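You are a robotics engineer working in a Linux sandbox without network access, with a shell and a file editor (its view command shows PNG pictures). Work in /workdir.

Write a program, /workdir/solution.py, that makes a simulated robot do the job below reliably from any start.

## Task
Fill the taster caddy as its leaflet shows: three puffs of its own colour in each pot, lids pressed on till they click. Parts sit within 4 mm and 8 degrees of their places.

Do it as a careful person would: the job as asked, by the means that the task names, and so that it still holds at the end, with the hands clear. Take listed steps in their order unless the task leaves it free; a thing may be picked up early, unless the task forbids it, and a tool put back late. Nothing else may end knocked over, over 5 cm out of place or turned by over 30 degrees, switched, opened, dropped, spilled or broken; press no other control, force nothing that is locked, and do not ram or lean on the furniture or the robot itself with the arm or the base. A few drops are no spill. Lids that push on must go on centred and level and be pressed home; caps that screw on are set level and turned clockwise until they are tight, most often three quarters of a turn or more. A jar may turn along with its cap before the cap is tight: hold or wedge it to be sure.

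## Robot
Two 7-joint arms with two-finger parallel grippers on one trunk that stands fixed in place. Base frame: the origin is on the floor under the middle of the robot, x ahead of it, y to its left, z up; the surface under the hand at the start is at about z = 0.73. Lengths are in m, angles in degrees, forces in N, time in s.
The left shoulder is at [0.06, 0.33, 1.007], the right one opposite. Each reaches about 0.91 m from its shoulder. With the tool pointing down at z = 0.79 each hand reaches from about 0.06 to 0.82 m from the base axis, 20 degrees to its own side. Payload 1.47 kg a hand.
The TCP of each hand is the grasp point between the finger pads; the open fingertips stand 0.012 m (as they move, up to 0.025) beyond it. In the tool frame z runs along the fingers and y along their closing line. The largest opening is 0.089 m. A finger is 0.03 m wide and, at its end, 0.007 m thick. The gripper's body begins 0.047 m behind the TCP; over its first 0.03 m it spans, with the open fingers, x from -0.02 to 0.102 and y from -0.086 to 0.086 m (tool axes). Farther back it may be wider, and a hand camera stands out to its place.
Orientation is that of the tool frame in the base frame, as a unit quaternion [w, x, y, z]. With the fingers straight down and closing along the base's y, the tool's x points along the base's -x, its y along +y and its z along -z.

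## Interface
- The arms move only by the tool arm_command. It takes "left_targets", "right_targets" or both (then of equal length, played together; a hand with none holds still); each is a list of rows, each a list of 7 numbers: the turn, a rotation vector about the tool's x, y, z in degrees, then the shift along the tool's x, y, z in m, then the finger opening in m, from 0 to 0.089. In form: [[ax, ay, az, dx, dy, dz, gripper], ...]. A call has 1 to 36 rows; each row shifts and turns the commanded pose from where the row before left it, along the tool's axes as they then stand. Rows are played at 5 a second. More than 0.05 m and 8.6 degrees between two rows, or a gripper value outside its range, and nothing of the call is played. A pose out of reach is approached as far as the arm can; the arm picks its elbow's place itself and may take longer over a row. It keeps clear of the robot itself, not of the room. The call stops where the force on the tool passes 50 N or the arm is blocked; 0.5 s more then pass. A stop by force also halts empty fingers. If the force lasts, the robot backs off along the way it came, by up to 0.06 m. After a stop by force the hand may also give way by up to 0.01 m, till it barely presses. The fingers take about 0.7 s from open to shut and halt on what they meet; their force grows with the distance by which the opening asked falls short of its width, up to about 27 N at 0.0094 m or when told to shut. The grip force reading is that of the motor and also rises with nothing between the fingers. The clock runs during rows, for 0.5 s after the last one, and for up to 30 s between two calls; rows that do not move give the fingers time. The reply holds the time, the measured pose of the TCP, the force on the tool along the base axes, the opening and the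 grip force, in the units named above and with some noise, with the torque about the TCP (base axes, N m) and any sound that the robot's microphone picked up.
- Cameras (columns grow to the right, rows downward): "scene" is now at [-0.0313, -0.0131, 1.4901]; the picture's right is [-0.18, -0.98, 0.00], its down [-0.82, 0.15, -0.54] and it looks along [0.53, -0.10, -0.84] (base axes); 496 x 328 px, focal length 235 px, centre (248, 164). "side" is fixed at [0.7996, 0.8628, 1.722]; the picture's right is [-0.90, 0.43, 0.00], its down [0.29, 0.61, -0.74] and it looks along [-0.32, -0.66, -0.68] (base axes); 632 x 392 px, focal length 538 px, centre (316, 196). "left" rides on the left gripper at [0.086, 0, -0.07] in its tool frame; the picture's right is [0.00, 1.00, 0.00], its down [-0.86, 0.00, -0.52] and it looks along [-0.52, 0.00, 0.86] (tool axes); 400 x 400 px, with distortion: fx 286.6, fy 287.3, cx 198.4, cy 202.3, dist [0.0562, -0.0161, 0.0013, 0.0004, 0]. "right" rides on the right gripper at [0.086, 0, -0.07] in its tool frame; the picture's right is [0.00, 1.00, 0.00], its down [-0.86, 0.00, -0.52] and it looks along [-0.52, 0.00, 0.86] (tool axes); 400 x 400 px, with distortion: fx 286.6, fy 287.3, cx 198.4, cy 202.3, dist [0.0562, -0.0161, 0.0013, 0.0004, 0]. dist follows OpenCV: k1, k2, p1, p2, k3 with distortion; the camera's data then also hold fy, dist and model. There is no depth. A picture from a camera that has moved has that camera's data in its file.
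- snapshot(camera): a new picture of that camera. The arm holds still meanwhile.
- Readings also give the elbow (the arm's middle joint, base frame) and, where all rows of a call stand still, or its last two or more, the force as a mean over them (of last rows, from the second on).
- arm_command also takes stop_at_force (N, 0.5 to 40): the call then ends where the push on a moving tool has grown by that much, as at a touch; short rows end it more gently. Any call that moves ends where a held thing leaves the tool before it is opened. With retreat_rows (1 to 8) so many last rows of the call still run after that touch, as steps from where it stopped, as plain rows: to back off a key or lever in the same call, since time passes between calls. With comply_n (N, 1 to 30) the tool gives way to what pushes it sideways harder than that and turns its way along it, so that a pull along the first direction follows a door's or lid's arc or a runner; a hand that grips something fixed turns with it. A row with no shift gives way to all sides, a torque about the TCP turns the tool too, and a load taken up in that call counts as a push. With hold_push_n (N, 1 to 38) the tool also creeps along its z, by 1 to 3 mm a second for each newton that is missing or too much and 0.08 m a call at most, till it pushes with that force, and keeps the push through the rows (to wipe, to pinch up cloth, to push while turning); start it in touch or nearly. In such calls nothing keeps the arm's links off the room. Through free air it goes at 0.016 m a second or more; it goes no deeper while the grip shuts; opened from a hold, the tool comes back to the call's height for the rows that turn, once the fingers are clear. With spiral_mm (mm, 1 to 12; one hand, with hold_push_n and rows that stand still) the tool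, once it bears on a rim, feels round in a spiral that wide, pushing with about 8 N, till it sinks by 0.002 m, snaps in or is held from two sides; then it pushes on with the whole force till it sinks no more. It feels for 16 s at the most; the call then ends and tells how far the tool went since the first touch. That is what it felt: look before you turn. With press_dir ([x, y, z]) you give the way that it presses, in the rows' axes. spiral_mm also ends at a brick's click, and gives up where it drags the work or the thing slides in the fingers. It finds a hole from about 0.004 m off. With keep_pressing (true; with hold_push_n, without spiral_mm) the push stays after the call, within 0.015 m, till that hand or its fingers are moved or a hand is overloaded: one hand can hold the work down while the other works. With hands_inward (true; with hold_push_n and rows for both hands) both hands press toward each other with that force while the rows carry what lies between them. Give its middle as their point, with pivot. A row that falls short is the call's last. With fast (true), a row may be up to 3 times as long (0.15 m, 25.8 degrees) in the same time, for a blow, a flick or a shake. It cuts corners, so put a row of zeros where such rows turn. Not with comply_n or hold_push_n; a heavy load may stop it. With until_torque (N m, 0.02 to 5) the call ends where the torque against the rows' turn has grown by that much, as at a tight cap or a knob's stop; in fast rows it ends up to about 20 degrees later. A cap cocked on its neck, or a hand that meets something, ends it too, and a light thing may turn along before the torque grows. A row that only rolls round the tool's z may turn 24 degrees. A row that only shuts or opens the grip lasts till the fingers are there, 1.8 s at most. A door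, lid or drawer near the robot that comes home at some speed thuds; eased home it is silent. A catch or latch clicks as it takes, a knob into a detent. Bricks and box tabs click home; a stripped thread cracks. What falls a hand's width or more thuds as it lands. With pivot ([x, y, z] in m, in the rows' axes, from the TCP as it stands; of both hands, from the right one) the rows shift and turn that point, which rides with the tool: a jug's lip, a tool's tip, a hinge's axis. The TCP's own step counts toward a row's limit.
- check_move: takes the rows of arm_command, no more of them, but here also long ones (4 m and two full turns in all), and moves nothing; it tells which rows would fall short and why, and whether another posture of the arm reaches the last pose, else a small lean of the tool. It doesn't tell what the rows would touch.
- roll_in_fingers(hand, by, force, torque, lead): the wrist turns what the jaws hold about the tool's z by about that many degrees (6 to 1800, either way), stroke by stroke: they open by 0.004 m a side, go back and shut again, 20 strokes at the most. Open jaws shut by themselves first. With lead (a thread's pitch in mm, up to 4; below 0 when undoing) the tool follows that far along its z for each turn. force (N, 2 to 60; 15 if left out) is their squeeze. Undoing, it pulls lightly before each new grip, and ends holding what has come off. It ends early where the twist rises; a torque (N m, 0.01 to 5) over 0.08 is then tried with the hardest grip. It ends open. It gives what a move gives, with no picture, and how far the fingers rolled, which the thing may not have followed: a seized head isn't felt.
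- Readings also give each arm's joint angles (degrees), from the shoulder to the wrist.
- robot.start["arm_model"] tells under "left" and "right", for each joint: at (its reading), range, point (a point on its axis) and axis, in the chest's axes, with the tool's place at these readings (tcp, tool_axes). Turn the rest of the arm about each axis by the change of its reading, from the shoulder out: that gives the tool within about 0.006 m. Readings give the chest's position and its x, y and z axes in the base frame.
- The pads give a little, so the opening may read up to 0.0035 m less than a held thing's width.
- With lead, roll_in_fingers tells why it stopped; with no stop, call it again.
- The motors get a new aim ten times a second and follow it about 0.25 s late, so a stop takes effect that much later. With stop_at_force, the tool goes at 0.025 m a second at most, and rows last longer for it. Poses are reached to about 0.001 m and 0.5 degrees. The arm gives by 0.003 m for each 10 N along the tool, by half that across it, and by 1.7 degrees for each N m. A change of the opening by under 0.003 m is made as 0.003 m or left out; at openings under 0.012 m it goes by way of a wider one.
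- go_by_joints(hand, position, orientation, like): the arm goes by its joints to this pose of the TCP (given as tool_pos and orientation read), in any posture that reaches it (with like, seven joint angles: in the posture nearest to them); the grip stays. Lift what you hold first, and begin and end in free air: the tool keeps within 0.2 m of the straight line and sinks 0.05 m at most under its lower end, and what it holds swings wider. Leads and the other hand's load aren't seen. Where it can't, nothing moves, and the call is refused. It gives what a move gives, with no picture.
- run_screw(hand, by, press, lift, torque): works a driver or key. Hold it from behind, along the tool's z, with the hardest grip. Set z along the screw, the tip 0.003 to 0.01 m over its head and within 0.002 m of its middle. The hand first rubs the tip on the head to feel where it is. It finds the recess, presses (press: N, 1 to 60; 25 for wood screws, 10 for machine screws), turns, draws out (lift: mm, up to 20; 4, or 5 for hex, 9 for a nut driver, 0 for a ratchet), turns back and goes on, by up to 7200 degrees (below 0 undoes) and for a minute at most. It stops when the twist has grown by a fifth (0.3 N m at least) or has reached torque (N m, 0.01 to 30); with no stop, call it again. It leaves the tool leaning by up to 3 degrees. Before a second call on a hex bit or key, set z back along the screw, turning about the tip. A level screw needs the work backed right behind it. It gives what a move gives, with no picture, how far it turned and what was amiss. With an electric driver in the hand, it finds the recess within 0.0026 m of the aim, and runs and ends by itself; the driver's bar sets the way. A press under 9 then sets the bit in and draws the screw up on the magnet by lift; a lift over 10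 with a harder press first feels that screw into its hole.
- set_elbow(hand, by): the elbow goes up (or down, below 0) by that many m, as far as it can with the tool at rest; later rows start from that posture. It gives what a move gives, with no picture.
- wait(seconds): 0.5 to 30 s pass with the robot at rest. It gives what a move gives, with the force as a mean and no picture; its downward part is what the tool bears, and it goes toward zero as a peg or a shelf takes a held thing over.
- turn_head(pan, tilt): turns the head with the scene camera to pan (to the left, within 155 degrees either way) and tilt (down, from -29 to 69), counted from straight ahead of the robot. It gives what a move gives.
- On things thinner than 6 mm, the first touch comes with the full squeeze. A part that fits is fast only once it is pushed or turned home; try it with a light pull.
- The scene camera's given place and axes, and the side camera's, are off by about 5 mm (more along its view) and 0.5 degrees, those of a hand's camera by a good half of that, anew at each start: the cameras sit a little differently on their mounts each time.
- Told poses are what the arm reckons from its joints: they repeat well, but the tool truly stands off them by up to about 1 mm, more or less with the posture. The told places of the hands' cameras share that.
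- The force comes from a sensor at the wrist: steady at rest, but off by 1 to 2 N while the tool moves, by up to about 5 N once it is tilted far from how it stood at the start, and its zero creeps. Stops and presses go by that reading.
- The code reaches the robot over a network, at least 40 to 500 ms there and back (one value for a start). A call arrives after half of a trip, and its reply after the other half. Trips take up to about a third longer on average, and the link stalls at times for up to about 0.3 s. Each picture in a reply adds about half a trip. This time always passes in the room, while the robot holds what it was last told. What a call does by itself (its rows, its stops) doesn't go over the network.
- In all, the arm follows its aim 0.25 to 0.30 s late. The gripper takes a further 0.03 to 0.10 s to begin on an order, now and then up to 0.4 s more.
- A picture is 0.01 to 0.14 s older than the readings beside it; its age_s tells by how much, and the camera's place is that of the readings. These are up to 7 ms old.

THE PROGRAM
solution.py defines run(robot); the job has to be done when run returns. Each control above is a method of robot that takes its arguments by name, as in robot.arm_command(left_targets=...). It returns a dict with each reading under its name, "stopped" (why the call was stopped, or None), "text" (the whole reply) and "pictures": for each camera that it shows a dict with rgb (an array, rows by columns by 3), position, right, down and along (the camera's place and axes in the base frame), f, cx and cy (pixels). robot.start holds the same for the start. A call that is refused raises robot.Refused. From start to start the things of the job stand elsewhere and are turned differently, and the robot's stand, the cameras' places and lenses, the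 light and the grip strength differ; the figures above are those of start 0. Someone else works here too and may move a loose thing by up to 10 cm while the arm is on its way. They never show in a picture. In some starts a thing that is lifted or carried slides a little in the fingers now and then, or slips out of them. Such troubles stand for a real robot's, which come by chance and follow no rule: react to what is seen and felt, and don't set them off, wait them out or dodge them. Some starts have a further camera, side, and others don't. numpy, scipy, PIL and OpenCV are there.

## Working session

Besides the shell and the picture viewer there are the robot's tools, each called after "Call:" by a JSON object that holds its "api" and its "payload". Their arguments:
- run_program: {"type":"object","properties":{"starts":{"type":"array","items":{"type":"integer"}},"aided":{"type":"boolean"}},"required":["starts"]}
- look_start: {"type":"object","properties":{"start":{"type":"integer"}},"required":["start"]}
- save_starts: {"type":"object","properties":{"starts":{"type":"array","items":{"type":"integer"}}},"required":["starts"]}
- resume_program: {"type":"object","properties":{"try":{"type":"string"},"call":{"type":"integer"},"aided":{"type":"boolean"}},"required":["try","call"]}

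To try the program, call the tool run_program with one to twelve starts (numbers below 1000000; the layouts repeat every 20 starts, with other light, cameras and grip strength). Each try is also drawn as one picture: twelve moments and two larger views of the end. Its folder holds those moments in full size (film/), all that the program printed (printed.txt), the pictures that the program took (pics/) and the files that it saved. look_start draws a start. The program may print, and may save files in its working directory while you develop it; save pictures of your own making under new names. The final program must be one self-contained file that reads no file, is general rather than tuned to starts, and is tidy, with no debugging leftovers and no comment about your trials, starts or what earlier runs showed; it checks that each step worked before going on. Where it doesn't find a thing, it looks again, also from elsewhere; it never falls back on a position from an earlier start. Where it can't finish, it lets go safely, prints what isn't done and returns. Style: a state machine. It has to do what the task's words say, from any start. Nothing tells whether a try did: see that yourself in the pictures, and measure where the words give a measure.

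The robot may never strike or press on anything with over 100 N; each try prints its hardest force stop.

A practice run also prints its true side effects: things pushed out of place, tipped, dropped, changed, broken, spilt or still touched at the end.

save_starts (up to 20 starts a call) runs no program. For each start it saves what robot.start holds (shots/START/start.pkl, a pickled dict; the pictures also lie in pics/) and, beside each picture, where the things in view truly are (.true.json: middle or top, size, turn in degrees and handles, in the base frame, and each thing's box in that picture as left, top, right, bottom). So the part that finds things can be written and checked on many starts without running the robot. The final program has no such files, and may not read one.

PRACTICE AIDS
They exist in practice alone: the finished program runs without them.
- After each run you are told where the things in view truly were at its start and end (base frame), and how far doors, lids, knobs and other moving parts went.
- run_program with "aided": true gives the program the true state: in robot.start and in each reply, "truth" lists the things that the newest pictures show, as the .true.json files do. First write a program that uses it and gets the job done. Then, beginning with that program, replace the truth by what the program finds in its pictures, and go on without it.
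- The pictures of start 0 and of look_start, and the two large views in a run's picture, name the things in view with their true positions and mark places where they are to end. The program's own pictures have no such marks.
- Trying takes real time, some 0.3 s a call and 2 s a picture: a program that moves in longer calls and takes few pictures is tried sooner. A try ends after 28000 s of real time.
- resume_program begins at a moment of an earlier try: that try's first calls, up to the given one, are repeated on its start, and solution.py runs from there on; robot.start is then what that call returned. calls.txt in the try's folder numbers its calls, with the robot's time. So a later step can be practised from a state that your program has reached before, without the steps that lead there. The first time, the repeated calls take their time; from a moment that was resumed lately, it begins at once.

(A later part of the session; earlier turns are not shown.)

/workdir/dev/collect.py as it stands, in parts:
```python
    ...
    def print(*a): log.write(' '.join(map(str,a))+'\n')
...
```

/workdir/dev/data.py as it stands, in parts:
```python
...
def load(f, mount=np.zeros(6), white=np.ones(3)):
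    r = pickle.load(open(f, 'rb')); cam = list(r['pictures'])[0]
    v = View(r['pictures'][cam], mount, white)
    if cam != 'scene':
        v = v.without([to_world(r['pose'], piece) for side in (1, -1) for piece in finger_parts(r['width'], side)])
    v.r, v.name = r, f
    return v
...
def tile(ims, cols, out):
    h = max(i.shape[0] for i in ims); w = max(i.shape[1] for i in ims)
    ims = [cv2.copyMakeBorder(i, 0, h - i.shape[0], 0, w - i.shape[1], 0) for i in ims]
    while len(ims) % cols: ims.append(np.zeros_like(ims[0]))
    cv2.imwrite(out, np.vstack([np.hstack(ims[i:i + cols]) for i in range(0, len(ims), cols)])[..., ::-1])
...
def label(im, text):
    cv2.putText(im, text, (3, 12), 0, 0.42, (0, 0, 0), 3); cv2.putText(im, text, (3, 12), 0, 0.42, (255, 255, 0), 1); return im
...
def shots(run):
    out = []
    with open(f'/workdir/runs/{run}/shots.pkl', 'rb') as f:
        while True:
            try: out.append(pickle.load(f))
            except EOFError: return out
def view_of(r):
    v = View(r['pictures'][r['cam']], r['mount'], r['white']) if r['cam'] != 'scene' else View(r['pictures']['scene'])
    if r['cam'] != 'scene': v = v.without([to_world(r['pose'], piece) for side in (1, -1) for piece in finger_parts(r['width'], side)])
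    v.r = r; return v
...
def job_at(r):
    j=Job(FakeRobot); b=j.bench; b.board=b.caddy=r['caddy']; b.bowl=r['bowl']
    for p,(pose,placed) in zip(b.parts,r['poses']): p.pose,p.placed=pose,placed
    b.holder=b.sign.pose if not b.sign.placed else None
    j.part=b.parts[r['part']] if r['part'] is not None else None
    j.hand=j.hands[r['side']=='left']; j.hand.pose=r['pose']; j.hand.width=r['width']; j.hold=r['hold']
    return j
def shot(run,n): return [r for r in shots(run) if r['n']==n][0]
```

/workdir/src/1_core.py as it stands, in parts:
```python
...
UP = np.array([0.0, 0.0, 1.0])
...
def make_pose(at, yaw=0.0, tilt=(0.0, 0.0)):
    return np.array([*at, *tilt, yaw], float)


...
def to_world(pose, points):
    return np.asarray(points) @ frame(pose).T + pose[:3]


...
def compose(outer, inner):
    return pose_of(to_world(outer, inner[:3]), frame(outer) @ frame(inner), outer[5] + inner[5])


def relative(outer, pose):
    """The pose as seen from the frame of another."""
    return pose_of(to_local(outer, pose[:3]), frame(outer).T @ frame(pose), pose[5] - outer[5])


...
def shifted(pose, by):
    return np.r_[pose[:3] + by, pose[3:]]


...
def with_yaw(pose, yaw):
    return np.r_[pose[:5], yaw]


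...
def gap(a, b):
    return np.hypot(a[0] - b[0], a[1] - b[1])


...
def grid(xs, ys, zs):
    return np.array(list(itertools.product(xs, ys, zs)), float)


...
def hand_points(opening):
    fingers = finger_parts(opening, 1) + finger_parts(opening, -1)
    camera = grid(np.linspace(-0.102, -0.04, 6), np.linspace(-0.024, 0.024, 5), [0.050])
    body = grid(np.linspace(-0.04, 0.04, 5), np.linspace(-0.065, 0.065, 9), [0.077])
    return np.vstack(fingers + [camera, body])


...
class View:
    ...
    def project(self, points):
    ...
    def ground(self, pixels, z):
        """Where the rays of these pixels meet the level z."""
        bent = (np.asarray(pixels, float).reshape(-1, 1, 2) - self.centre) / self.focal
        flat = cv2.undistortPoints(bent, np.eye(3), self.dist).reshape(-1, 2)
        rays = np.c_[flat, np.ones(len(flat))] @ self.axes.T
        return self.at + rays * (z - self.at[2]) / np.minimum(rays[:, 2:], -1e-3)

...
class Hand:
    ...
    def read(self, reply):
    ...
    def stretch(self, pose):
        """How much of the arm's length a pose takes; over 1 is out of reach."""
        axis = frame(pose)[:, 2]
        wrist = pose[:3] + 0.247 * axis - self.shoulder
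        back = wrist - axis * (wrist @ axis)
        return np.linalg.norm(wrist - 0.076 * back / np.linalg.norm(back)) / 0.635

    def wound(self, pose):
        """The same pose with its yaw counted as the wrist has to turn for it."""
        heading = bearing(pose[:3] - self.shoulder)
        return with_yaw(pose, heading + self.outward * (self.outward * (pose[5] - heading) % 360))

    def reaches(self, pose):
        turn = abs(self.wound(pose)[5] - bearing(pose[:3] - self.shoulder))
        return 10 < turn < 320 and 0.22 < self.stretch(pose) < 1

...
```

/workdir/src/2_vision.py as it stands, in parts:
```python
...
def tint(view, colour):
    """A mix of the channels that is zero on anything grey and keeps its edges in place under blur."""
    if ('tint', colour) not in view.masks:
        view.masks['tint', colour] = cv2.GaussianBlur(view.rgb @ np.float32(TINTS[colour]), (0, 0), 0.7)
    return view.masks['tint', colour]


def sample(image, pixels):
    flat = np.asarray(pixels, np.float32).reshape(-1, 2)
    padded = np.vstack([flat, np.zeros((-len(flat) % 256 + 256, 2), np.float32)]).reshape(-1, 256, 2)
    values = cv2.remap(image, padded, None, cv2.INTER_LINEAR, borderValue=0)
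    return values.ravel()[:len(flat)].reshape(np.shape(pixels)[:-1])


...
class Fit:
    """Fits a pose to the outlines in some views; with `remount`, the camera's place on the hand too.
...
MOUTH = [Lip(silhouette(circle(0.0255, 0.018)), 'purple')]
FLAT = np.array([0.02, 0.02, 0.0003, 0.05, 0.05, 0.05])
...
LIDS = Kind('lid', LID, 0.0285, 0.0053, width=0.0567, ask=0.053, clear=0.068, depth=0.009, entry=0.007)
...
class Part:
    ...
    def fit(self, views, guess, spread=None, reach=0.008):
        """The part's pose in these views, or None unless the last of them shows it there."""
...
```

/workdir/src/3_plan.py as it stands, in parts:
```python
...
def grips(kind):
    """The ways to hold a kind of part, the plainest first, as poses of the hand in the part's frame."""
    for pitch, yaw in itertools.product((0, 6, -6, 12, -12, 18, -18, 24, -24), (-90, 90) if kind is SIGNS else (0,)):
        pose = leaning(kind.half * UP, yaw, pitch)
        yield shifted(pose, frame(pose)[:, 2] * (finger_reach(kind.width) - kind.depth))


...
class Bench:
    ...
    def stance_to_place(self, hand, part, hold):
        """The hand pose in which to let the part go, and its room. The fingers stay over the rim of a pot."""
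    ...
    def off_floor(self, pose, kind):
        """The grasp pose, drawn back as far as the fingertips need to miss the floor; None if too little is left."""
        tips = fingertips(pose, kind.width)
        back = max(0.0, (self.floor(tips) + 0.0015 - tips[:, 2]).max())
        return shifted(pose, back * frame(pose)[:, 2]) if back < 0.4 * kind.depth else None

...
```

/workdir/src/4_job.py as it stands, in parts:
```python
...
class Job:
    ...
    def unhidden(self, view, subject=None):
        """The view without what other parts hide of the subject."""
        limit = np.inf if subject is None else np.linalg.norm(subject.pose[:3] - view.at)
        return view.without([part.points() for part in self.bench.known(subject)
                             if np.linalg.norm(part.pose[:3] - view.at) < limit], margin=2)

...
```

```bash
cd /workdir && cat dev/hook.py dev/data.py dev/sum.sh dev/show.py dev/ed.py; ls runs | tail -20; cat /tmp/inpot.py
```

```text
# ---- development hook
import pickle as _pickle, builtins as _b, traceback as _tb, time as _time
np.set_printoptions(suppress=True, linewidth=200)
_NAMES = {('pot', 'yellow'): 'cheese pot', ('pot', 'red'): 'chilli pot', ('pot', 'green'): 'seaweed pot',
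          ('puff', 'yellow'): 'cheese puff', ('puff', 'red'): 'chilli puff', ('puff', 'green'): 'seaweed puff',
          ('lid', 'yellow'): 'yellow pot lid', ('lid', 'red'): 'red pot lid', ('lid', 'green'): 'green pot lid', ('sign', 'red'): 'taster sign'}
class _Spy:
    def __init__(s, robot):
        s._r = robot; s.start = robot.start; s.Refused = robot.Refused; s.calls = 0; s.job = None; s.state = ''; s.truth = []; s.clock = 0
        s.log = open('log.txt', 'w', buffering=1); s.shots = open('shots.pkl', 'wb'); s.n = 0; s.seen = {}; s.jlog = open('joints.txt', 'w', buffering=1)
    def say(s, *a): s.log.write(f'[{s.calls} {s.clock:.0f}s] ' + ' '.join(map(str, a)) + '\n')
    def __getattr__(s, name):
        f = getattr(s._r, name)
        def call(**k):
            s.calls += 1
            r = f(**k); s.clock = r.get('clock', s.clock)
            if name in ('arm_command', 'set_elbow') and s.job:
                h = s.job.hand; s.jlog.write(f"{s.calls} {name[0]} {h.side} {r[h.side + '_tool_pos']} {r[h.side + '_joint angles']} {r[h.side + '_gripper_width']} {r[h.side + '_finger_force']} {r[h.side + '_wrist_force']}\n")
            if r.get('heard'): s.say('   heard', r['heard'])
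            if r.get('stopped') and 'as much as was asked' not in r['stopped']: s.say('   stopped', r['stopped'][:70], 'w', s.job.hand.width)
            if name == 'check_move' and 'fall short' in r['text']: s.say('   check', r['text'][:260].replace('\n', ' '))
            if name == 'snapshot':
                t = r.get('truth') or []; t = t['things'] if isinstance(t, dict) else t
                s.truth = t; j = s.job; h = j.hand; s.n += 1
                for a in t:
                    if 'puff' not in a['name']:
                        o = s.seen.get(a['name'])
                        if o and np.linalg.norm(np.subtract(o, a['centre'])) > 0.004 and not (j.part and _NAMES[j.part.kind.name, j.part.colour] == a['name'] and (j.hold is not None or s.state in ('LOCATE', 'CHECK') and s.after_insert)):
                            s.say('   MOVED', a['name'], o, '->', a['centre'], 'tilt', a['tilt'])
                        s.seen[a['name']] = a['centre']
                _pickle.dump(dict(n=s.n, call=s.calls, cam=k['camera'], pictures=r['pictures'], truth=t, pose=h.pose, width=h.width, side=h.side, mount=h.mount, white=h.white, state=s.state,
                                  part=j.part and j.bench.parts.index(j.part), hold=j.hold, poses=[(p.pose, p.placed) for p in j.bench.parts], caddy=j.bench.caddy, bowl=j.bench.bowl), s.shots); s.shots.flush()
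            return r
        return call
    after_insert = False
    def error(s, part):
        if part is None or part.pose is None: return ''
        c = [a for a in s.truth if a['name'] == _NAMES[part.kind.name, part.colour]]
        if not c: return f'at {part.pose.round(3)}'
        a = min(c, key=lambda a: np.linalg.norm(part.pose[:3] - a['centre']))
        return f"at {part.pose[:3].round(4)} err {((part.pose[:3] - a['centre']) * 1e3).round(1)} tilt {slope(part.pose):.0f}/{a['tilt']}"
def run(robot):
    spy = _Spy(robot); job = spy.job = Job(spy)
    def say(*a):
        spy.say('!!', *a)
    globals()['print'] = say; globals()['LOG'] = spy.say
    def wrap_state(name):
        f = getattr(job, name)
        def g():
            spy.state = name.upper(); r = f()
            if name == 'insert': spy.after_insert = True
            if name in ('choose', 'grasp'): spy.after_insert = False
            extra = ''
            if name in ('locate', 'carry', 'check', 'search'): extra = spy.error(job.part)
            if name == 'carry' and job.part.kind in (LIDS, PUFFS): extra += ' | pot ' + spy.error(job.bench.pots[job.part.colour])
            if name in ('grasp', 'carry') and job.hold is not None: extra += f' {job.hand.side} hand {job.hand.pose[3:].round()} w {job.hand.width} hold {(job.hold[:3] * 1e3).round(1)} {job.hold[3:].round(1)}'
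            if name == 'check' and job.part.kind is PUFFS:
                pot = [a for a in spy.truth if a['name'] == _NAMES['pot', job.part.colour]]
                if pot: extra = 'IN ' + ' '.join(f"{((np.subtract(a['centre'], pot[0]['centre'])) * 1e3).round().astype(int)}t{a['tilt']}" for a in spy.truth if 'puff' in a['name'] and gap(a['centre'], pot[0]['centre']) < 0.03)
            if name == "survey": extra = ' '.join(str(p) for p in job.bench.parts if p.pose is None) + f' bowl {((job.bench.bowl - job.bench.caddy)[:2] * 1e3).round()} pics {spy.n}'
            if name != 'choose': spy.say(name, job.part or '', '->', r.name, f'#{spy.n}', extra)
            return r
        setattr(job, name, g)
    for st in State:
        if hasattr(job, st.name.lower()): wrap_state(st.name.lower())
    feel = Hand.feel
    def feel2(h, pose, **k):
        r = feel(h, pose, **k); spy.say('   feel', ((h.pose - pose)[:3] * 1e3).round(1), 'f', h.force); return r
    Hand.feel = feel2
    try: job.run()
    except Exception:
        spy.say(_tb.format_exc()); _b.print('CRASH', _tb.format_exc()[-300:])
    spy.say('end', spy.n, 'pictures'); _b.print(sum(p.placed for p in job.bench.parts), 'of 16')
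import sys, glob, pickle, numpy as np, cv2, os
src = ''.join(open(f).read() for f in sorted(glob.glob('/workdir/src/*.py')))
exec(compile(src, 'src', 'exec'))
np.set_printoptions(suppress=True, linewidth=170)
def white_of(rgb):
    top = rgb.max(-1); pale = (top - rgb.min(-1) < 0.3 * top) & (top < 250)
    pale &= top > np.percentile(top[pale], 50)
    w = np.median(rgb[pale] / rgb[pale].mean(-1, keepdims=True), 0)
    return w
def load(f, mount=np.zeros(6), white=np.ones(3)):
    r = pickle.load(open(f, 'rb')); cam = list(r['pictures'])[0]
    v = View(r['pictures'][cam], mount, white)
    if cam != 'scene':
        v = v.without([to_world(r['pose'], piece) for side in (1, -1) for piece in finger_parts(r['width'], side)])
    v.r, v.name = r, f
    return v
def truth(run):
    T = {}
    for f in sorted(glob.glob(run + '/*.pkl')):
        for t in pickle.load(open(f, 'rb')).get('truth') or []:
            T[t['name'] if 'puff' not in t['name'] else (t['name'], round(t['centre'][0], 2), round(t['centre'][1], 2))] = t
    return T
RUNS = sorted(glob.glob('/workdir/runs/009_*'), key=lambda s: int(s.split('start')[-1]))
def tile(ims, cols, out):
    h = max(i.shape[0] for i in ims); w = max(i.shape[1] for i in ims)
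    ims = [cv2.copyMakeBorder(i, 0, h - i.shape[0], 0, w - i.shape[1], 0) for i in ims]
    while len(ims) % cols: ims.append(np.zeros_like(ims[0]))
    cv2.imwrite(out, np.vstack([np.hstack(ims[i:i + cols]) for i in range(0, len(ims), cols)])[..., ::-1])
def draw(v, feats, pose, centre, half=45, zoom=4, gain=None, fit=None):
    c = v.project(np.array(centre[:3])); x0, y0 = (c - half).round().astype(int)
    M = np.float32([[zoom, 0, (-x0 + .5) * zoom - .5], [0, zoom, (-y0 + .5) * zoom - .5]])
    im = cv2.warpAffine(v.rgb * (0.55 + 0.45 * v.free[..., None]), M, (2 * half * zoom,) * 2, flags=cv2.INTER_CUBIC)
    im = np.clip(im * (gain or 220 / max(np.percentile(im, 98), 40)), 0, 255).astype(np.uint8)
    for f in feats:
        pts = f.outline(pose, v)[0]
        if not len(pts): continue
        for q in v.project(to_world(pose, pts)) @ M[:, :2].T + M[:, 2]: cv2.circle(im, tuple(int(round(a)) for a in q), 1, (0, 255, 255), -1)
        for q in f.match(pose, v, 2.5)[2] @ M[:, :2].T + M[:, 2]: cv2.circle(im, tuple(int(round(a)) for a in q), 1, (255, 0, 255), -1)
    return im[::-1, ::-1].copy()
def label(im, text):
    cv2.putText(im, text, (3, 12), 0, 0.42, (0, 0, 0), 3); cv2.putText(im, text, (3, 12), 0, 0.42, (255, 255, 0), 1); return im
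def calib(run):
    p = run + '/cal.npz'
    return dict(np.load(p))
def loadc(f):
    C = calib(os.path.dirname(f)); v = load(f); s = v.r['side']
    v.remount(C[s]); v.balance(C[s + 'w']); return v
def shots(run):
    out = []
    with open(f'/workdir/runs/{run}/shots.pkl', 'rb') as f:
        while True:
            try: out.append(pickle.load(f))
            except EOFError: return out
def view_of(r):
    v = View(r['pictures'][r['cam']], r['mount'], r['white']) if r['cam'] != 'scene' else View(r['pictures']['scene'])
    if r['cam'] != 'scene': v = v.without([to_world(r['pose'], piece) for side in (1, -1) for piece in finger_parts(r['width'], side)])
    v.r = r; return v
def show(run, ns, cols=4, out='/tmp/v/m.png', scale=1):
    S = {r['n']: r for r in shots(run)}
    tile([label(cv2.resize(S[n]['pictures'][S[n]['cam']]['rgb'][::-1, ::-1], None, fx=scale, fy=scale, interpolation=cv2.INTER_AREA if scale < 1 else cv2.INTER_CUBIC).copy(), f"{n} {S[n]['state']}") for n in ns], cols, out)
class FakeRobot:
    start={'chest position':[0,0,1.007]}
    for s in ('left','right'): start.update({s+'_orientation':[0,0,1,0],s+'_tool_pos':[.4,.3 if s=='left' else -.3,1],s+'_joint angles':[0,0,0,0,0,0,-150],s+'_wrist_force':[0,0,0],s+'_gripper_width':.02,s+'_finger_force':0})
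def job_at(r):
    j=Job(FakeRobot); b=j.bench; b.board=b.caddy=r['caddy']; b.bowl=r['bowl']
    for p,(pose,placed) in zip(b.parts,r['poses']): p.pose,p.placed=pose,placed
    b.holder=b.sign.pose if not b.sign.placed else None
    j.part=b.parts[r['part']] if r['part'] is not None else None
    j.hand=j.hands[r['side']=='left']; j.hand.pose=r['pose']; j.hand.width=r['width']; j.hold=r['hold']
    return j
def shot(run,n): return [r for r in shots(run) if r['n']==n][0]
#!/bin/sh
# summary of runs: dev/sum.sh 018
for d in /workdir/runs/$1_*; do echo "== $(basename $d) $(tail -1 $d/log.txt | cut -c1-60)"; grep -E '!!|MOVED|stopped|   check|Traceback|Error|heard' $d/log.txt | grep -v 'heard snap' | grep -v '^.[0-9][0-9] .*check' | grep -v 'caddy is filled' | cut -c1-${2:-170} | head -${3:-14}; done
import sys
exec(open('/workdir/dev/data.py').read())
show(sys.argv[1], [int(a) for a in sys.argv[2].split(',')], int(sys.argv[3]) if len(sys.argv) > 3 else 4, scale=float(sys.argv[4]) if len(sys.argv) > 4 else 1)
C,V,P,J=('/workdir/src/'+n for n in ('1_core.py','2_vision.py','3_plan.py','4_job.py'))
def sub(path, old, new):
    s=open(path).read(); assert s.count(old)==1, (path, old[:60], s.count(old)); open(path,'w').write(s.replace(old,new))
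def between(path, start, end, new):
    s=open(path).read(); assert s.count(start)==1,(start,s.count(start)); a=s.index(start); b=s.index(end,a+1); open(path,'w').write(s[:a]+new+s[b:])
016_start3
016_start5
017_start3
018_start0
018_start3
019_start1
019_start14
019_start16
019_start3
020_start3
021_start16
021_start3
022_start1
022_start14
022_start2
022_start4
022_start5
022_start6
022_start7
022_start8
exec(open('/workdir/dev/data.py').read())
ims=[]
for run in sys.argv[1].split(','):
    for r in shots(run):
        if r['state']=='CHECK':
            k=(r['part']-3)//3
            v=view_of(r); pot=r['poses'][k][0]
            T=[a for a in r['truth'] if a['name']==['cheese pot','chilli pot','seaweed pot'][k]][0]
            f=Fit(MOUTH,[v],pot+[.002,-.002,0,0,0,0],FLAT,0.005)
            P=puffs_in(v,f.pose)
            TP=[a['centre'] for a in r['truth'] if 'puff' in a['name'] and gap(a['centre'],T['centre'])<0.03]
            print(r['n'],((f.pose[:3]-T['centre'])*1e3).round(1),((f.pose[:3]-pot[:3])*1e3).round(1),f.support.round(2),len(P),len(TP),[round(min(gap(p,t) for t in TP)*1e3,1) for p in P])
            ims.append(label(draw(v,MOUTH,f.pose,pot,half=62,zoom=2),f"{r['n']}"))
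tile(ims,6,'/tmp/v/m.png')
```

```bash
cd /workdir && dev/sum.sh 022 150 12; echo; grep -v feel runs/022_start4/log.txt | tail -12 | cut -c1-200; echo; grep -v feel runs/022_start7/log.txt | tail -8 | cut -c1-200; echo;  grep -v feel runs/022_start5/log.txt | tail -25 | head -12 | cut -c1-200
```

```text
== 022_start1 [691 959s] end 108 pictures
[144 196s]    MOVED seaweed pot [0.553, -0.465, 0.756] -> [0.562, -0.413, 0.756] tilt 0
[144 196s] !! GRASP, the green pot: it is no longer there
== 022_start14 [669 1041s] end 105 pictures
== 022_start2 [661 774s] end 102 pictures
== 022_start4 [620 796s] end 118 pictures
[620 796s] !! Not in place: the yellow lid, the red lid, the green lid, the sign
== 022_start5 [536 696s] end 96 pictures
[488 638s] !! GRASP, the yellow lid: no way to grip it
[493 643s] !! GRASP, the yellow lid: no way to grip it
[498 649s] !! GRASP, the yellow lid: no way to grip it
[503 654s] !! GRASP, the yellow lid: no way to grip it
[508 660s] !! GRASP, the yellow lid: no way to grip it
[513 665s] !! GRASP, the yellow lid: no way to grip it
[518 670s] !! GRASP, the yellow lid: no way to grip it
[523 676s] !! GRASP, the yellow lid: no way to grip it
[528 681s] !! GRASP, the yellow lid: no way to grip it
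[533 686s] !! GRASP, the yellow lid: no way to grip it
[536 696s] !! Not in place: the yellow lid, the red lid, the green lid, the sign
== 022_start6 [685 832s] end 112 pictures
[150 194s]    MOVED seaweed pot [0.303, -0.162, 0.756] -> [0.328, -0.199, 0.756] tilt 0
[150 194s] !! GRASP, the green pot: it is no longer there
[155 198s]    MOVED seaweed pot [0.328, -0.199, 0.756] -> [0.349, -0.23, 0.756] tilt 0
[604 728s]    stopped stopped in row 2 (left hand): the held thing left the tool; the comman w 0.0172
== 022_start7 [522 750s] end 108 pictures
[522 750s] !! Not in place: a green puff, a green puff, a green puff, the yellow lid, the red lid, the green lid, the sign
== 022_start8 [721 809s] end 115 pictures
[629 707s]    MOVED green pot lid [0.483, -0.345, 0.743] -> [0.473, -0.333, 0.743] tilt 0
[629 707s] !! GRASP, the green lid: it is no longer there
[634 711s]    MOVED green pot lid [0.473, -0.333, 0.743] -> [0.431, -0.285, 0.743] tilt 0

[475 588s] insert a green puff -> CHECK #80 
[478 590s] check a green puff -> CHOOSE #81 IN [ 8 -5 -6]t180 [-5 10 -7]t90 [-9 -8 -6]t0
[485 605s] locate the yellow lid -> GRASP #83 at [ 0.648  -0.3037  0.7437] err [-1.  -0.7  0.7] tilt 1/0
[501 629s] grasp the yellow lid -> CARRY #84  right hand [ -0.   1. -40.] w 0.0564 hold [  0.3   0.  -17.5] [ 0.4 -0.1  0. ]
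[504 632s]    inhand [-0.1  0.  -0.2] [-0.3 -0.7]
[506 635s] carry the yellow lid -> INSERT #85 at [0.5257 0.1452 0.7984] err [-44.3  23.2 -32.6] tilt 0/2 | pot at [0.5259 0.1461 0.7601] err [-0.1  0.1  0.1] tilt 3/0 right hand [ -1.   1. -30.] w 0.0
[516 649s] insert the yellow lid -> CHECK #85 
[516 649s] check the yellow lid -> LOCATE #85 at [0.5259 0.1461 0.7771] err [-44.1  24.1 -53.9] tilt 0/2
[526 664s] locate the yellow lid -> SEARCH #88 at [0.5253 0.1438 0.7756] err [-1.7 -2.2 -1.4] tilt 10/0
[619 792s] search the yellow lid -> GIVEN_UP #118 
[620 796s] !! Not in place: the yellow lid, the red lid, the green lid, the sign
[620 796s] end 118 pictures

[388 551s] locate a green puff -> GRASP #73 at [0.4716 0.3346 0.7496] err [ 0.6 -0.4 -0.4] tilt 0/0
[402 572s] grasp a green puff -> CARRY #74  left hand [  0.  -0. 170.] w 0.0144 hold [ -0.2   0.  -22.3] [-0.2  0.1  0. ]
[407 580s] carry a green puff -> INSERT #75 at [ 0.4154 -0.0058  0.8007] err [-53.6 -24.8 -25.3] tilt 0/2 | pot at [ 0.4262 -0.0064  0.7602] err [ 0.2 -0.4  0.2] tilt 1/0 left hand [ 1. -0. 30.] w 0.0
[414 591s] insert a green puff -> CHECK #75 
[423 600s] check a green puff -> SEARCH #78 IN [-10   0  -6]t0
[521 746s] search a green puff -> GIVEN_UP #108 
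[522 750s] !! Not in place: a green puff, a green puff, a green puff, the yellow lid, the red lid, the green lid, the sign
[522 750s] end 108 pictures

[498 649s] !! GRASP, the yellow lid: no way to grip it
[500 653s] recover the yellow lid -> LOCATE #89 
[503 654s] locate the yellow lid -> GRASP #90 at [ 0.6322 -0.1567  0.7407] err [ 0.2  0.3 -0.3] tilt 13/12
[503 654s] !! GRASP, the yellow lid: no way to grip it
[505 657s] recover the yellow lid -> LOCATE #90 
[508 660s] locate the yellow lid -> GRASP #91 at [ 0.6324 -0.1568  0.7404] err [ 0.4  0.2 -0.6] tilt 12/12
[508 660s] !! GRASP, the yellow lid: no way to grip it
[510 664s] recover the yellow lid -> LOCATE #91 
[513 665s] locate the yellow lid -> GRASP #92 at [ 0.6324 -0.1567  0.7408] err [ 0.4  0.3 -0.2] tilt 13/12
[513 665s] !! GRASP, the yellow lid: no way to grip it
[515 668s] recover the yellow lid -> LOCATE #92 
[518 670s] locate the yellow lid -> GRASP #93 at [ 0.6321 -0.1568  0.7406] err [ 0.1  0.2 -0.4] tilt 13/12
```

```bash
cd /workdir && python3 - <<'E'
exec(open('dev/data.py').read())
ims=[]
for run,ns in (('022_start4',[85,86,87,88]),('022_start7',[75,76,77,78])):
    S={r['n']:r for r in shots(run)}
    for n in ns:
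        r=S[n]; ims.append(label(r['pictures'][r['cam']]['rgb'][::-1,::-1].copy(),f"{run} {n} {r['state']}"))
tile(ims,4,'/tmp/v/m.png')
E
```

```text
(no output)
```

View /tmp/v/m.png

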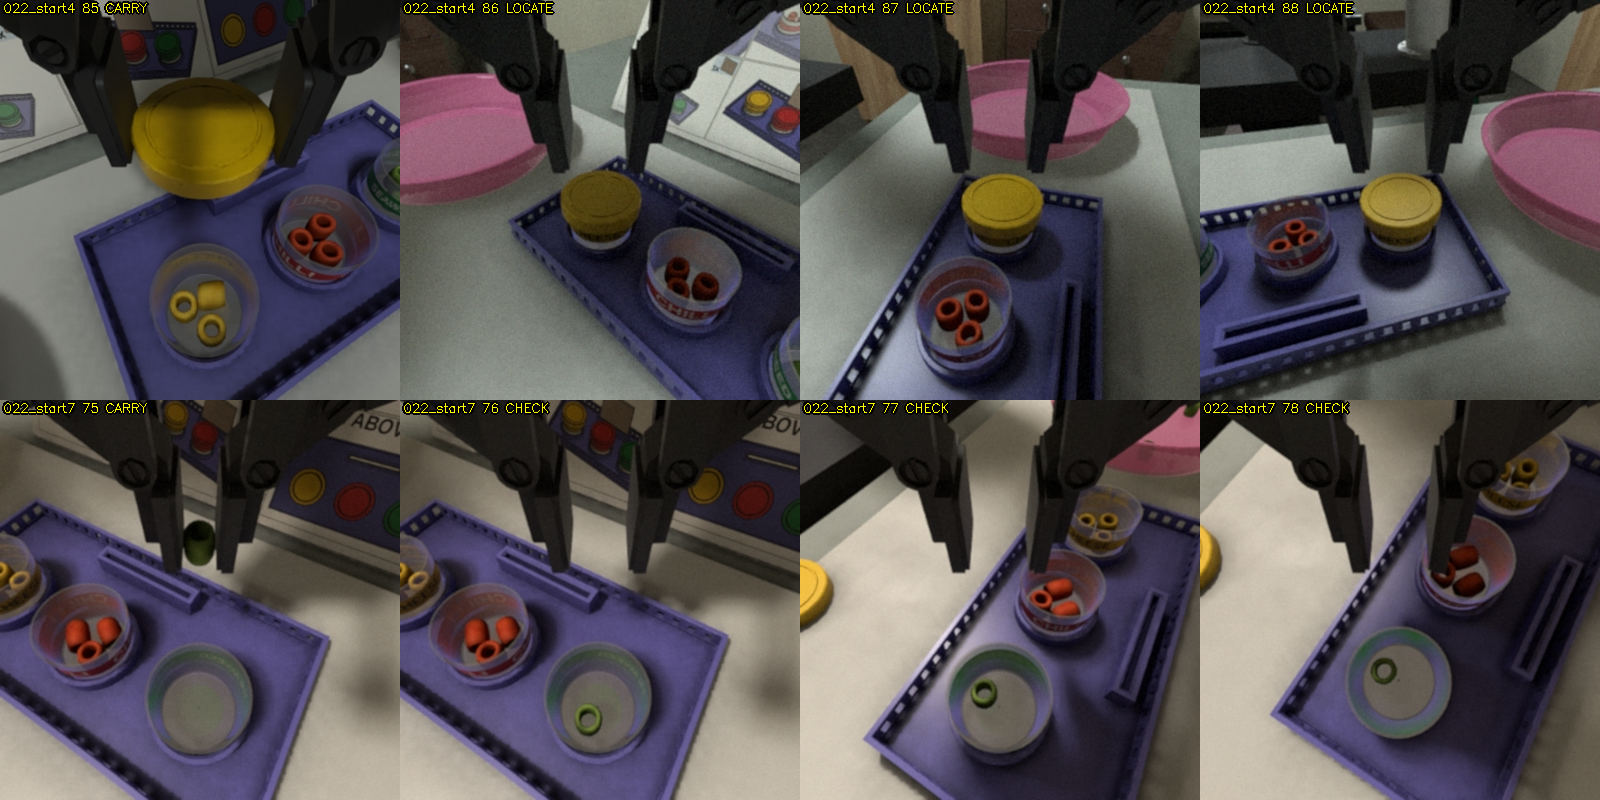

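```bash
cd /workdir && cat > /tmp/ratio.py <<'E'
exec(open('/workdir/dev/data.py').read())
import collections
D=collections.defaultdict(list); ims=[]
for run in sorted(os.listdir('runs')):
    if run[:3] not in('019','022') or not os.path.exists(f'runs/{run}/shots.pkl'): continue
    for r in shots(run):
        if r['state'] in('CHECK','CARRY') and r['part'] is not None and 3<=r['part']<12:
            k=(r['part']-3)//3
            v=view_of(r); pot=r['poses'][k][0]
            T=[a for a in r['truth'] if a['name']==['cheese pot','chilli pot','seaweed pot'][k]]
            if not T: continue
            T=T[0]
            f=Fit(MOUTH,[v],pot,FLAT,0.005)
            TP=[a for a in r['truth'] if 'puff' in a['name'] and gap(a['centre'],T['centre'])<0.022 and a['centre'][2]<0.765]
            cells = grid(*[np.arange(-0.02, 0.0201, 0.0005)] * 2, [-0.005])
            cells = to_world(f.pose, cells[np.hypot(cells[:, 0], cells[:, 1]) < 0.0185])
            R,G,B = (sample(v.rgb[..., c], v.project(cells)) for c in range(3))
            q=(np.maximum(R,G)-4)/np.maximum(B,1)
            d=np.min([np.hypot(*(cells-a['centre'])[:,:2].T) for a in TP],0) if TP else np.ones(len(cells))
            D[k,len(TP)].append((np.percentile(q[d>0.0125],99) if (d>0.0125).sum()>20 else np.nan, np.percentile(q[d<0.007],35) if TP else np.nan, f.support[0], run[4:], r['n']))
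for key in sorted(D):
    a=np.array([x[:3] for x in D[key]])
    print(key,len(a),'floor99 max',np.nanmax(a[:,0]).round(2),'med',np.nanmedian(a[:,0]).round(2),'| puff35 min',np.nanmin(a[:,1]).round(2) if key[1] else '', 'med',np.nanmedian(a[:,1]).round(2) if key[1] else '','| support',np.sort(a[:,2])[:3].round(2))
E
python3 /tmp/ratio.py 2>&1 | grep -v Warn
```

```text
(0, 0) 12 floor99 max 1.35 med 1.21 | puff35 min  med  | support [0.89 0.89 0.91]
(0, 1) 24 floor99 max 1.32 med 1.18 | puff35 min 2.83 med 3.34 | support [0.84 0.88 0.89]
(0, 2) 24 floor99 max 1.29 med 1.16 | puff35 min 2.89 med 3.55 | support [0.89 0.89 0.89]
(0, 3) 12 floor99 max 1.16 med 1.02 | puff35 min 2.91 med 3.46 | support [0.86 0.91 0.91]
(1, 0) 11 floor99 max 1.23 med 1.21 | puff35 min  med  | support [0.6 0.6 0.8]
(1, 1) 22 floor99 max 1.2 med 1.16 | puff35 min 3.19 med 4.77 | support [0.63 0.63 0.68]
(1, 2) 22 floor99 max 1.19 med 1.09 | puff35 min 3.53 med 4.47 | support [0.71 0.74 0.82]
(1, 3) 11 floor99 max 1.11 med 1.0 | puff35 min 3.66 med 4.17 | support [0.78 0.79 0.8 ]
(2, 0) 10 floor99 max 1.05 med 1.03 | puff35 min  med  | support [0.56 0.71 0.9 ]
(2, 1) 24 floor99 max 1.05 med 1.01 | puff35 min 1.1 med 1.64 | support [0.51 0.53 0.54]
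(2, 2) 18 floor99 max 1.03 med 1.0 | puff35 min 1.49 med 1.82 | support [0.59 0.64 0.89]
(2, 3) 9 floor99 max 0.99 med 0.97 | puff35 min 1.65 med 1.78 | support [0.67 0.91 0.92]
```

```bash
cd /workdir && python3 dev/show.py 022_start5 87,88,89 3 && python3 - <<'E'
exec(open('/workdir/dev/data.py').read())
r=shot('022_start5',89); j=job_at(r); b=j.bench; p=j.part
print('caddy',b.caddy,'lid',p.pose, 'sign',b.sign.pose)
for a in r['truth']: print(a['name'],a['centre'],a.get('size'),a['tilt']) if 'puff' not in a['name'] else None
solids=b.solids(p)
for hand in j.hands:
  for grip in list(grips(LIDS))[:5]:
    res=[]
    for yaw in range(0,360,10):
        pose=compose(with_yaw(p.pose,yaw),grip); q=b.off_floor(pose,LIDS)
        if q is None: res.append('F'); continue
        q=hand.wound(q)
        if not hand.reaches(q): res.append('R'); continue
        pts=to_world(q,hand_points(LIDS.clear)); c=[s(pts).min() for s in solids]
        res.append(f'{min(c)*1e3:.0f}({int(np.argmin(c))})')
    print(hand.side,grip[3:5].round(),' '.join(res))
E
```

```text
caddy [0.47574008 0.12037051 0.74207179 0.00069968 0.00713703 0.15120746] lid [ 0.63216218 -0.15685301  0.7353      0.          0.         -0.00013351] sign [ 0.57458948 -0.13031702  0.773       0.          0.          0.63893956]
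cheese pot [0.477, 0.197, 0.76] [0.051, 0.051, 0.036] 0
chilli pot [0.477, 0.119, 0.76] [0.051, 0.051, 0.036] 0
seaweed pot [0.476, 0.045, 0.76] [0.051, 0.051, 0.036] 0
taster sign [0.574, -0.13, 0.773] [0.07, 0.003, 0.07] 2
yellow pot lid [0.632, -0.157, 0.741] [0.057, 0.057, 0.01] 12
red pot lid [0.506, -0.162, 0.743] [0.057, 0.057, 0.01] 0
green pot lid [0.483, -0.245, 0.743] [0.057, 0.057, 0.01] 0
right [0. 0.] F F F F F F F F F F F F F F F F F F F F F F F F F F F F F F F F F F F F
right [-0. -6.] F F F F F F F F F F F F F F F F F F F F F F F F F F F F F F F F F F F F
right [0. 6.] F F F F F F F F F F F F F F F F F F F F F F F F F F F F F F F F F F F F
right [ -0. -12.] F F F F F F F F F F F F F F F F F F F F F F F F F F F F F F F F F F F F
right [ 0. 12.] F F F F F F F F F F F F F F F F F F F F F F F F F F F F F F F F F F F F
left [0. 0.] F F F F F F F F F F F F F F F F F F F F F F F F F F F F F F F F F F F F
left [-0. -6.] F F F F F F F F F F F F F F F F F F F F F F F F F F F F F F F F F F F F
left [0. 6.] F F F F F F F F F F F F F F F F F F F F F F F F F F F F F F F F F F F F
left [ -0. -12.] F F F F F F F F F F F F F F F F F F F F F F F F F F F F F F F F F F F F
left [ 0. 12.] F F F F F F F F F F F F F F F F F F F F F F F F F F F F F F F F F F F F
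```

View /tmp/v/m.png

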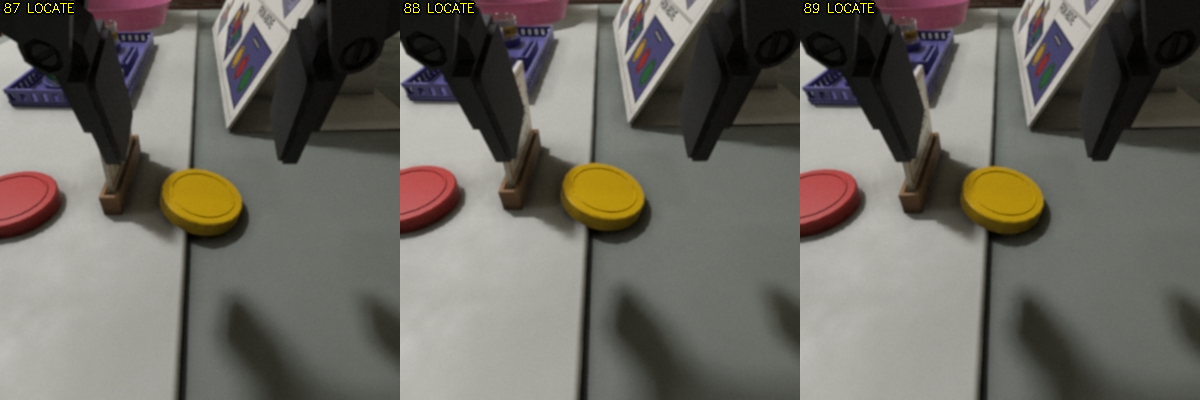

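```bash
cd /workdir && python3 - <<'E'
exec(open('/workdir/dev/data.py').read())
r=shot('022_start5',89); j=job_at(r); b=j.bench; p=j.part
vs=[j.unhidden(view_of(shot('022_start5',n)),p) for n in (86,87)]
p.pose=p.fit(vs,make_pose([.632,-.157,.741])); print(p.pose.round(4))
solids=b.solids(p)
for hand in j.hands[:1]:
  for grip in list(grips(LIDS))[:7]:
    res=[]
    for yaw in range(0,360,10):
        pose=compose(with_yaw(p.pose,yaw),grip); q=b.off_floor(pose,LIDS)
        if q is None: res.append('F'); continue
        q=hand.wound(q)
        if not hand.reaches(q) or not hand.reaches(shifted(q,.03*UP)): res.append(f'R{hand.stretch(q):.2f}'); continue
        pts=to_world(q,hand_points(LIDS.clear)); c=[s(pts).min() for s in solids]
        res.append(f'{yaw}:{min(c)*1e3:.0f}({int(np.argmin(c))})')
    print(hand.side,grip[3:5].round(),' '.join(res), b.stance_to_place(hand,p,relative(grip,np.zeros(6)))[0])
print(len(solids))
E
ls shots | head -30; python3 - <<'E'
import json,glob
for s in (0,5):
    for f in glob.glob(f'/workdir/shots/{s}/pics/*scene*.true.json'):
        t=json.load(open(f)); t=t['things'] if isinstance(t,dict) else t
        for a in t:
            if 'puff' not in a['name']: print(s,{k:a[k] for k in a if k not in('box',)})
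E
```

```text
[ 0.6322 -0.157   0.7406  0.9991 12.3914 -0.    ]
right [0. 0.] 0:-25(1) R0.91 R0.91 R0.91 R0.91 R0.91 60:-20(1) 70:-27(1) 80:-31(1) 90:-40(1) 100:-43(1) 110:-44(1) 120:-43(1) 130:-43(1) 140:-43(1) 150:-37(1) 160:-45(1) 170:-36(1) 180:-25(1) 190:-42(1) 200:-58(1) 210:-61(1) 220:-57(1) 230:-63(1) 240:-52(1) 250:-38(1) 260:-31(1) 270:-40(1) 280:-43(1) 290:-44(1) 300:-43(1) 310:-43(1) 320:-43(1) 330:-37(1) 340:-45(1) 350:-36(1) 0.008
right [-0. -6.] 0:-17(1) R0.86 R0.86 R0.87 R0.87 R0.87 60:-16(1) 70:-18(1) F F F F F F 140:-45(1) 150:-42(1) 160:-45(1) 170:-44(1) 180:-33(1) 190:-44(1) 200:-61(1) 210:-65(1) F F F F F F 280:-41(1) 290:-45(1) 300:-43(1) 310:-43(1) 320:-38(1) 330:-42(1) 340:-37(1) 350:-28(1) 0.007936704755192366
right [0. 6.] 0:-33(1) R0.95 R0.95 R0.95 F F F F F F 100:-41(1) 110:-45(1) 120:-43(1) 130:-43(1) 140:-38(1) 150:-42(1) 160:-37(1) 170:-28(1) 180:-25(1) 190:-41(1) 200:-56(1) 210:-57(1) 220:-54(1) 230:-58(1) 240:-50(1) 250:-37(1) F F F F F F 320:-45(1) 330:-42(1) 340:-45(1) 350:-44(1) 0.008
right [ -0. -12.] 0:-10(0) F R0.82 R0.82 R0.83 R0.84 F F F F F F F F F F 160:-43(1) 170:-51(1) 180:-41(1) R1.00 R1.00 F F F F F F F F F 300:-44(1) 310:-41(1) 320:-37(1) 330:-37(1) 340:-28(1) 350:-19(0) 0.007914159596094924
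right [ 0. 12.] 0:-41(1) R1.00 R1.00 F F F F F F F F F 120:-44(1) 130:-41(1) 140:-37(1) 150:-37(1) 160:-28(1) 170:-19(0) 180:-25(1) F 200:-53(1) 210:-52(1) 220:-50(1) 230:-51(1) F F F F F F F F F F 340:-43(1) 350:-51(1) 0.008
right [ -0. -18.] F F R0.78 R0.78 R0.79 F F F F F F F F F F F R1.02 R1.03 R1.04 R1.04 F F F F F F F F F F F 310:-37(1) 320:-36(1) 330:-28(1) 340:-24(0) F 0.007902175339275373
right [ 0. 18.] R1.04 R1.04 F F F F F F F F F F F 130:-37(1) 140:-36(1) 150:-28(1) 160:-24(0) F F F 200:-46(1) 210:-46(1) 220:-44(1) F F F F F F F F F F F R1.02 R1.03 0.008
31
0
1
10
11
12
13
14
15
16
17
18
19
2
3
4
5
6
7
8
9
0 {'name': 'cheese pot', 'centre': [0.376, -0.424, 0.753], 'size': [0.051, 0.051, 0.036], 'yaw': 148.0, 'tilt': 15, 'foot_top_z': [0.727, 0.779]}
0 {'name': 'chilli pot', 'centre': [0.591, -0.352, 0.756], 'size': [0.051, 0.051, 0.036], 'yaw': 142.0, 'tilt': 0, 'foot_top_z': [0.738, 0.774]}
0 {'name': 'seaweed pot', 'centre': [0.383, -0.345, 0.756], 'size': [0.051, 0.051, 0.036], 'yaw': -90.0, 'tilt': 0, 'foot_top_z': [0.738, 0.774]}
0 {'name': 'taster sign', 'centre': [0.574, -0.23, 0.773], 'size': [0.07, 0.003, 0.07], 'yaw': -90.0, 'tilt': 2, 'foot_top_z': [0.738, 0.808]}
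0 {'name': 'yellow pot lid', 'centre': [0.31, -0.02, 0.743], 'size': [0.057, 0.057, 0.01], 'yaw': -166.0, 'tilt': 0, 'foot_top_z': [0.738, 0.748]}
0 {'name': 'red pot lid', 'centre': [0.473, -0.192, 0.743], 'size': [0.057, 0.057, 0.01], 'yaw': 165.0, 'tilt': 0, 'foot_top_z': [0.738, 0.748]}
0 {'name': 'green pot lid', 'centre': [0.466, -0.354, 0.743], 'size': [0.057, 0.057, 0.01], 'yaw': -45.0, 'tilt': 0, 'foot_top_z': [0.738, 0.748]}
5 {'name': 'cheese pot', 'centre': [0.311, -0.159, 0.756], 'size': [0.051, 0.051, 0.036], 'yaw': 158.0, 'tilt': 0, 'foot_top_z': [0.738, 0.774]}
5 {'name': 'chilli pot', 'centre': [0.402, -0.146, 0.756], 'size': [0.051, 0.051, 0.036], 'yaw': -112.0, 'tilt': 0, 'foot_top_z': [0.738, 0.774]}
5 {'name': 'seaweed pot', 'centre': [0.377, -0.266, 0.756], 'size': [0.051, 0.051, 0.036], 'yaw': -109.0, 'tilt': 0, 'foot_top_z': [0.738, 0.774]}
5 {'name': 'taster sign', 'centre': [0.574, -0.13, 0.773], 'size': [0.07, 0.003, 0.07], 'yaw': -90.0, 'tilt': 2, 'foot_top_z': [0.738, 0.808]}
5 {'name': 'yellow pot lid', 'centre': [0.632, -0.157, 0.741], 'size': [0.057, 0.057, 0.01], 'yaw': -77.0, 'tilt': 13, 'foot_top_z': [0.729, 0.754]}
5 {'name': 'red pot lid', 'centre': [0.506, -0.162, 0.743], 'size': [0.057, 0.057, 0.01], 'yaw': 111.0, 'tilt': 0, 'foot_top_z': [0.738, 0.748]}
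5 {'name': 'green pot lid', 'centre': [0.483, -0.245, 0.743], 'size': [0.057, 0.057, 0.01], 'yaw': -90.0, 'tilt': 0, 'foot_top_z': [0.738, 0.748]}
```

```bash
cd /workdir && python3 - <<'E'
exec(open('/workdir/dev/data.py').read())
r=shot('022_start5',87); v=view_of(r); c=r['caddy']
print(v.ground([[399-230,399-128]],0.73)-c[:3])
ims=[]
for run in ['022_start5','022_start4','022_start1','022_start14','022_start2','022_start6','022_start7','022_start8','019_start16','019_start3']:
    S=shots(run); r=S[0]; v=view_of(r); c=[s['caddy'] for s in S if s['caddy'] is not None][-1]
    im=cv2.resize(r['pictures']['scene']['rgb'],None,fx=3,fy=3,interpolation=cv2.INTER_CUBIC)
    P=lambda p:tuple((v.project(np.array([c[0]+p[0],c[1]+p[1],p[2]]))*3+1).round().astype(int).tolist())
    for y in(-.28,-.2,.2,.28):
        cv2.line(im,P((.19,y,.73)),P((.19+.1,y,.73+.21)),(255,0,0) if abs(y)>.25 else (0,160,0),1)
    cv2.line(im,P((.19,-.28,.73)),P((.19,.28,.73)),(255,0,0),1)
    x,y=P((.22,0,.8)); im=cv2.getRectSubPix(im,(520,260),(x,y))
    ims.append(label(im,run))
tile(ims[:9],3,'/tmp/v/m.png')
E
```

```text
[[ 0.18674558 -0.15478925 -0.01207179]]
```

View /tmp/v/m.png

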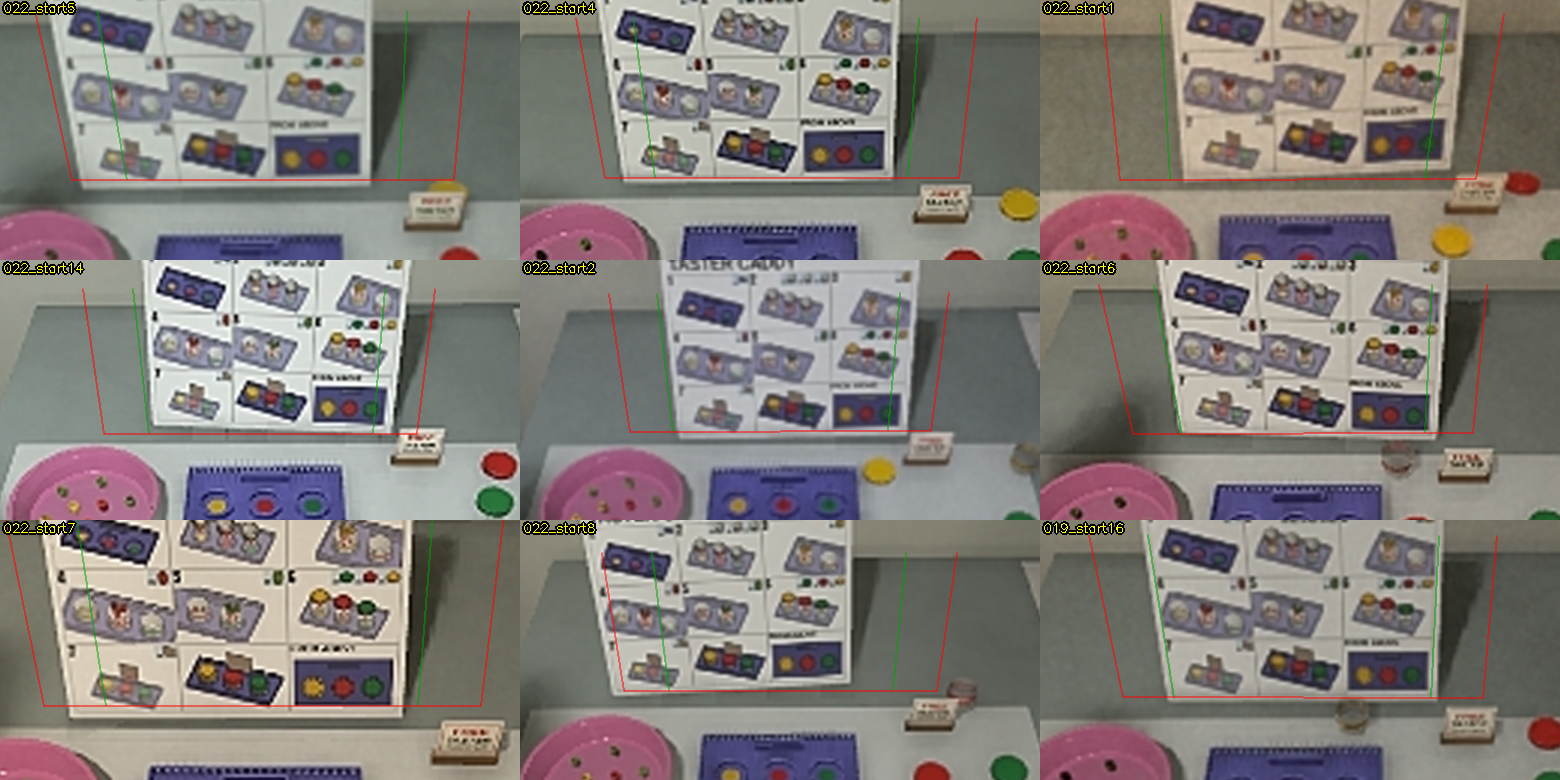

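```bash
cd /workdir && cat > /tmp/leaf.py <<'E'
exec(open('/workdir/dev/data.py').read())
class Edge(Feature):
    def strength(self, view, pixels):
        level = sample(tint(view, 'grey'), pixels)
        return (level[:, 4:-8] - level[:, 8:-4])
def mk(half,lean,top=0.2):
    def edges(pose, view):
        up=np.array([np.tan(np.radians(lean)),0,1])
        s=np.linspace(0.01,top,25); y=np.linspace(-half+.01,half-.01,40)
        pts=np.vstack([np.outer(s,up)+[0,half,0],np.outer(s,up)-[0,half,0],np.outer(y,[0,1,0])])
        along=np.vstack([np.tile(up,(50,1)),np.tile([0,1,0],(40,1))])
        out=np.vstack([np.tile([0,1,0],(25,1)),np.tile([0,-1,0],(25,1)),np.tile(-up,(40,1))])
        return pts,along,out
    return [Edge(edges,'grey')]
for run,g in (('022_start5',0.05),('022_start7',0.03),('022_start1',-0.02)):
    S=shots(run); c=[s['caddy'] for s in S if s['caddy'] is not None][-1]
    vs=[view_of(r) for r in S if r['state'] in('SURVEY','CARRY','LOCATE')][:40:2]
    for lean in (20,23,25,28,30,33):
        res=[]
        for half in (.195,.2,.205,.21,.215):
            f=Fit(mk(half,lean),vs,make_pose([c[0]+.187,c[1]+g,.73]),[.01,.02,.0003,.05,.05,2],0.012)
            res.append((f.count.sum(),half,(f.pose-c)[[0,1,5]].round(3)))
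        print(run,lean,max(res,key=lambda a:a[0]))
E
python3 /tmp/leaf.py 2>&1 | grep -v -i warn
```

```text
022_start5 20 (np.float64(138.0), 0.195, array([0.185, 0.039, 0.213]))
022_start5 23 (np.float64(143.0), 0.2, array([0.185, 0.043, 0.179]))
022_start5 25 (np.float64(156.0), 0.2, array([0.185, 0.044, 0.247]))
022_start5 28 (np.float64(148.0), 0.2, array([0.185, 0.045, 0.26 ]))
022_start5 30 (np.float64(166.0), 0.215, array([0.185, 0.048, 0.265]))
022_start5 33 (np.float64(132.0), 0.2, array([0.185, 0.054, 0.304]))
022_start7 20 (np.float64(123.0), 0.205, array([ 0.174,  0.034, -0.207]))
022_start7 23 (np.float64(122.0), 0.205, array([ 0.174,  0.034, -0.283]))
022_start7 25 (np.float64(122.0), 0.215, array([0.176, 0.027, 0.407]))
022_start7 28 (np.float64(145.0), 0.215, array([0.175, 0.029, 0.305]))
022_start7 30 (np.float64(158.0), 0.215, array([ 0.174,  0.03 , -0.097]))
022_start7 33 (np.float64(122.0), 0.195, array([ 0.174,  0.041, -0.187]))
022_start1 20 (np.float64(91.0), 0.195, array([ 0.192, -0.039,  4.331]))
022_start1 23 (np.float64(97.0), 0.195, array([ 0.193, -0.044,  4.291]))
022_start1 25 (np.float64(102.0), 0.205, array([ 0.192, -0.036,  4.239]))
022_start1 28 (np.float64(105.0), 0.195, array([ 0.193, -0.05 ,  4.367]))
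022_start1 30 (np.float64(112.0), 0.195, array([ 0.193, -0.052,  4.31 ]))
022_start1 33 (np.float64(110.0), 0.195, array([ 0.193, -0.055,  4.251]))
```

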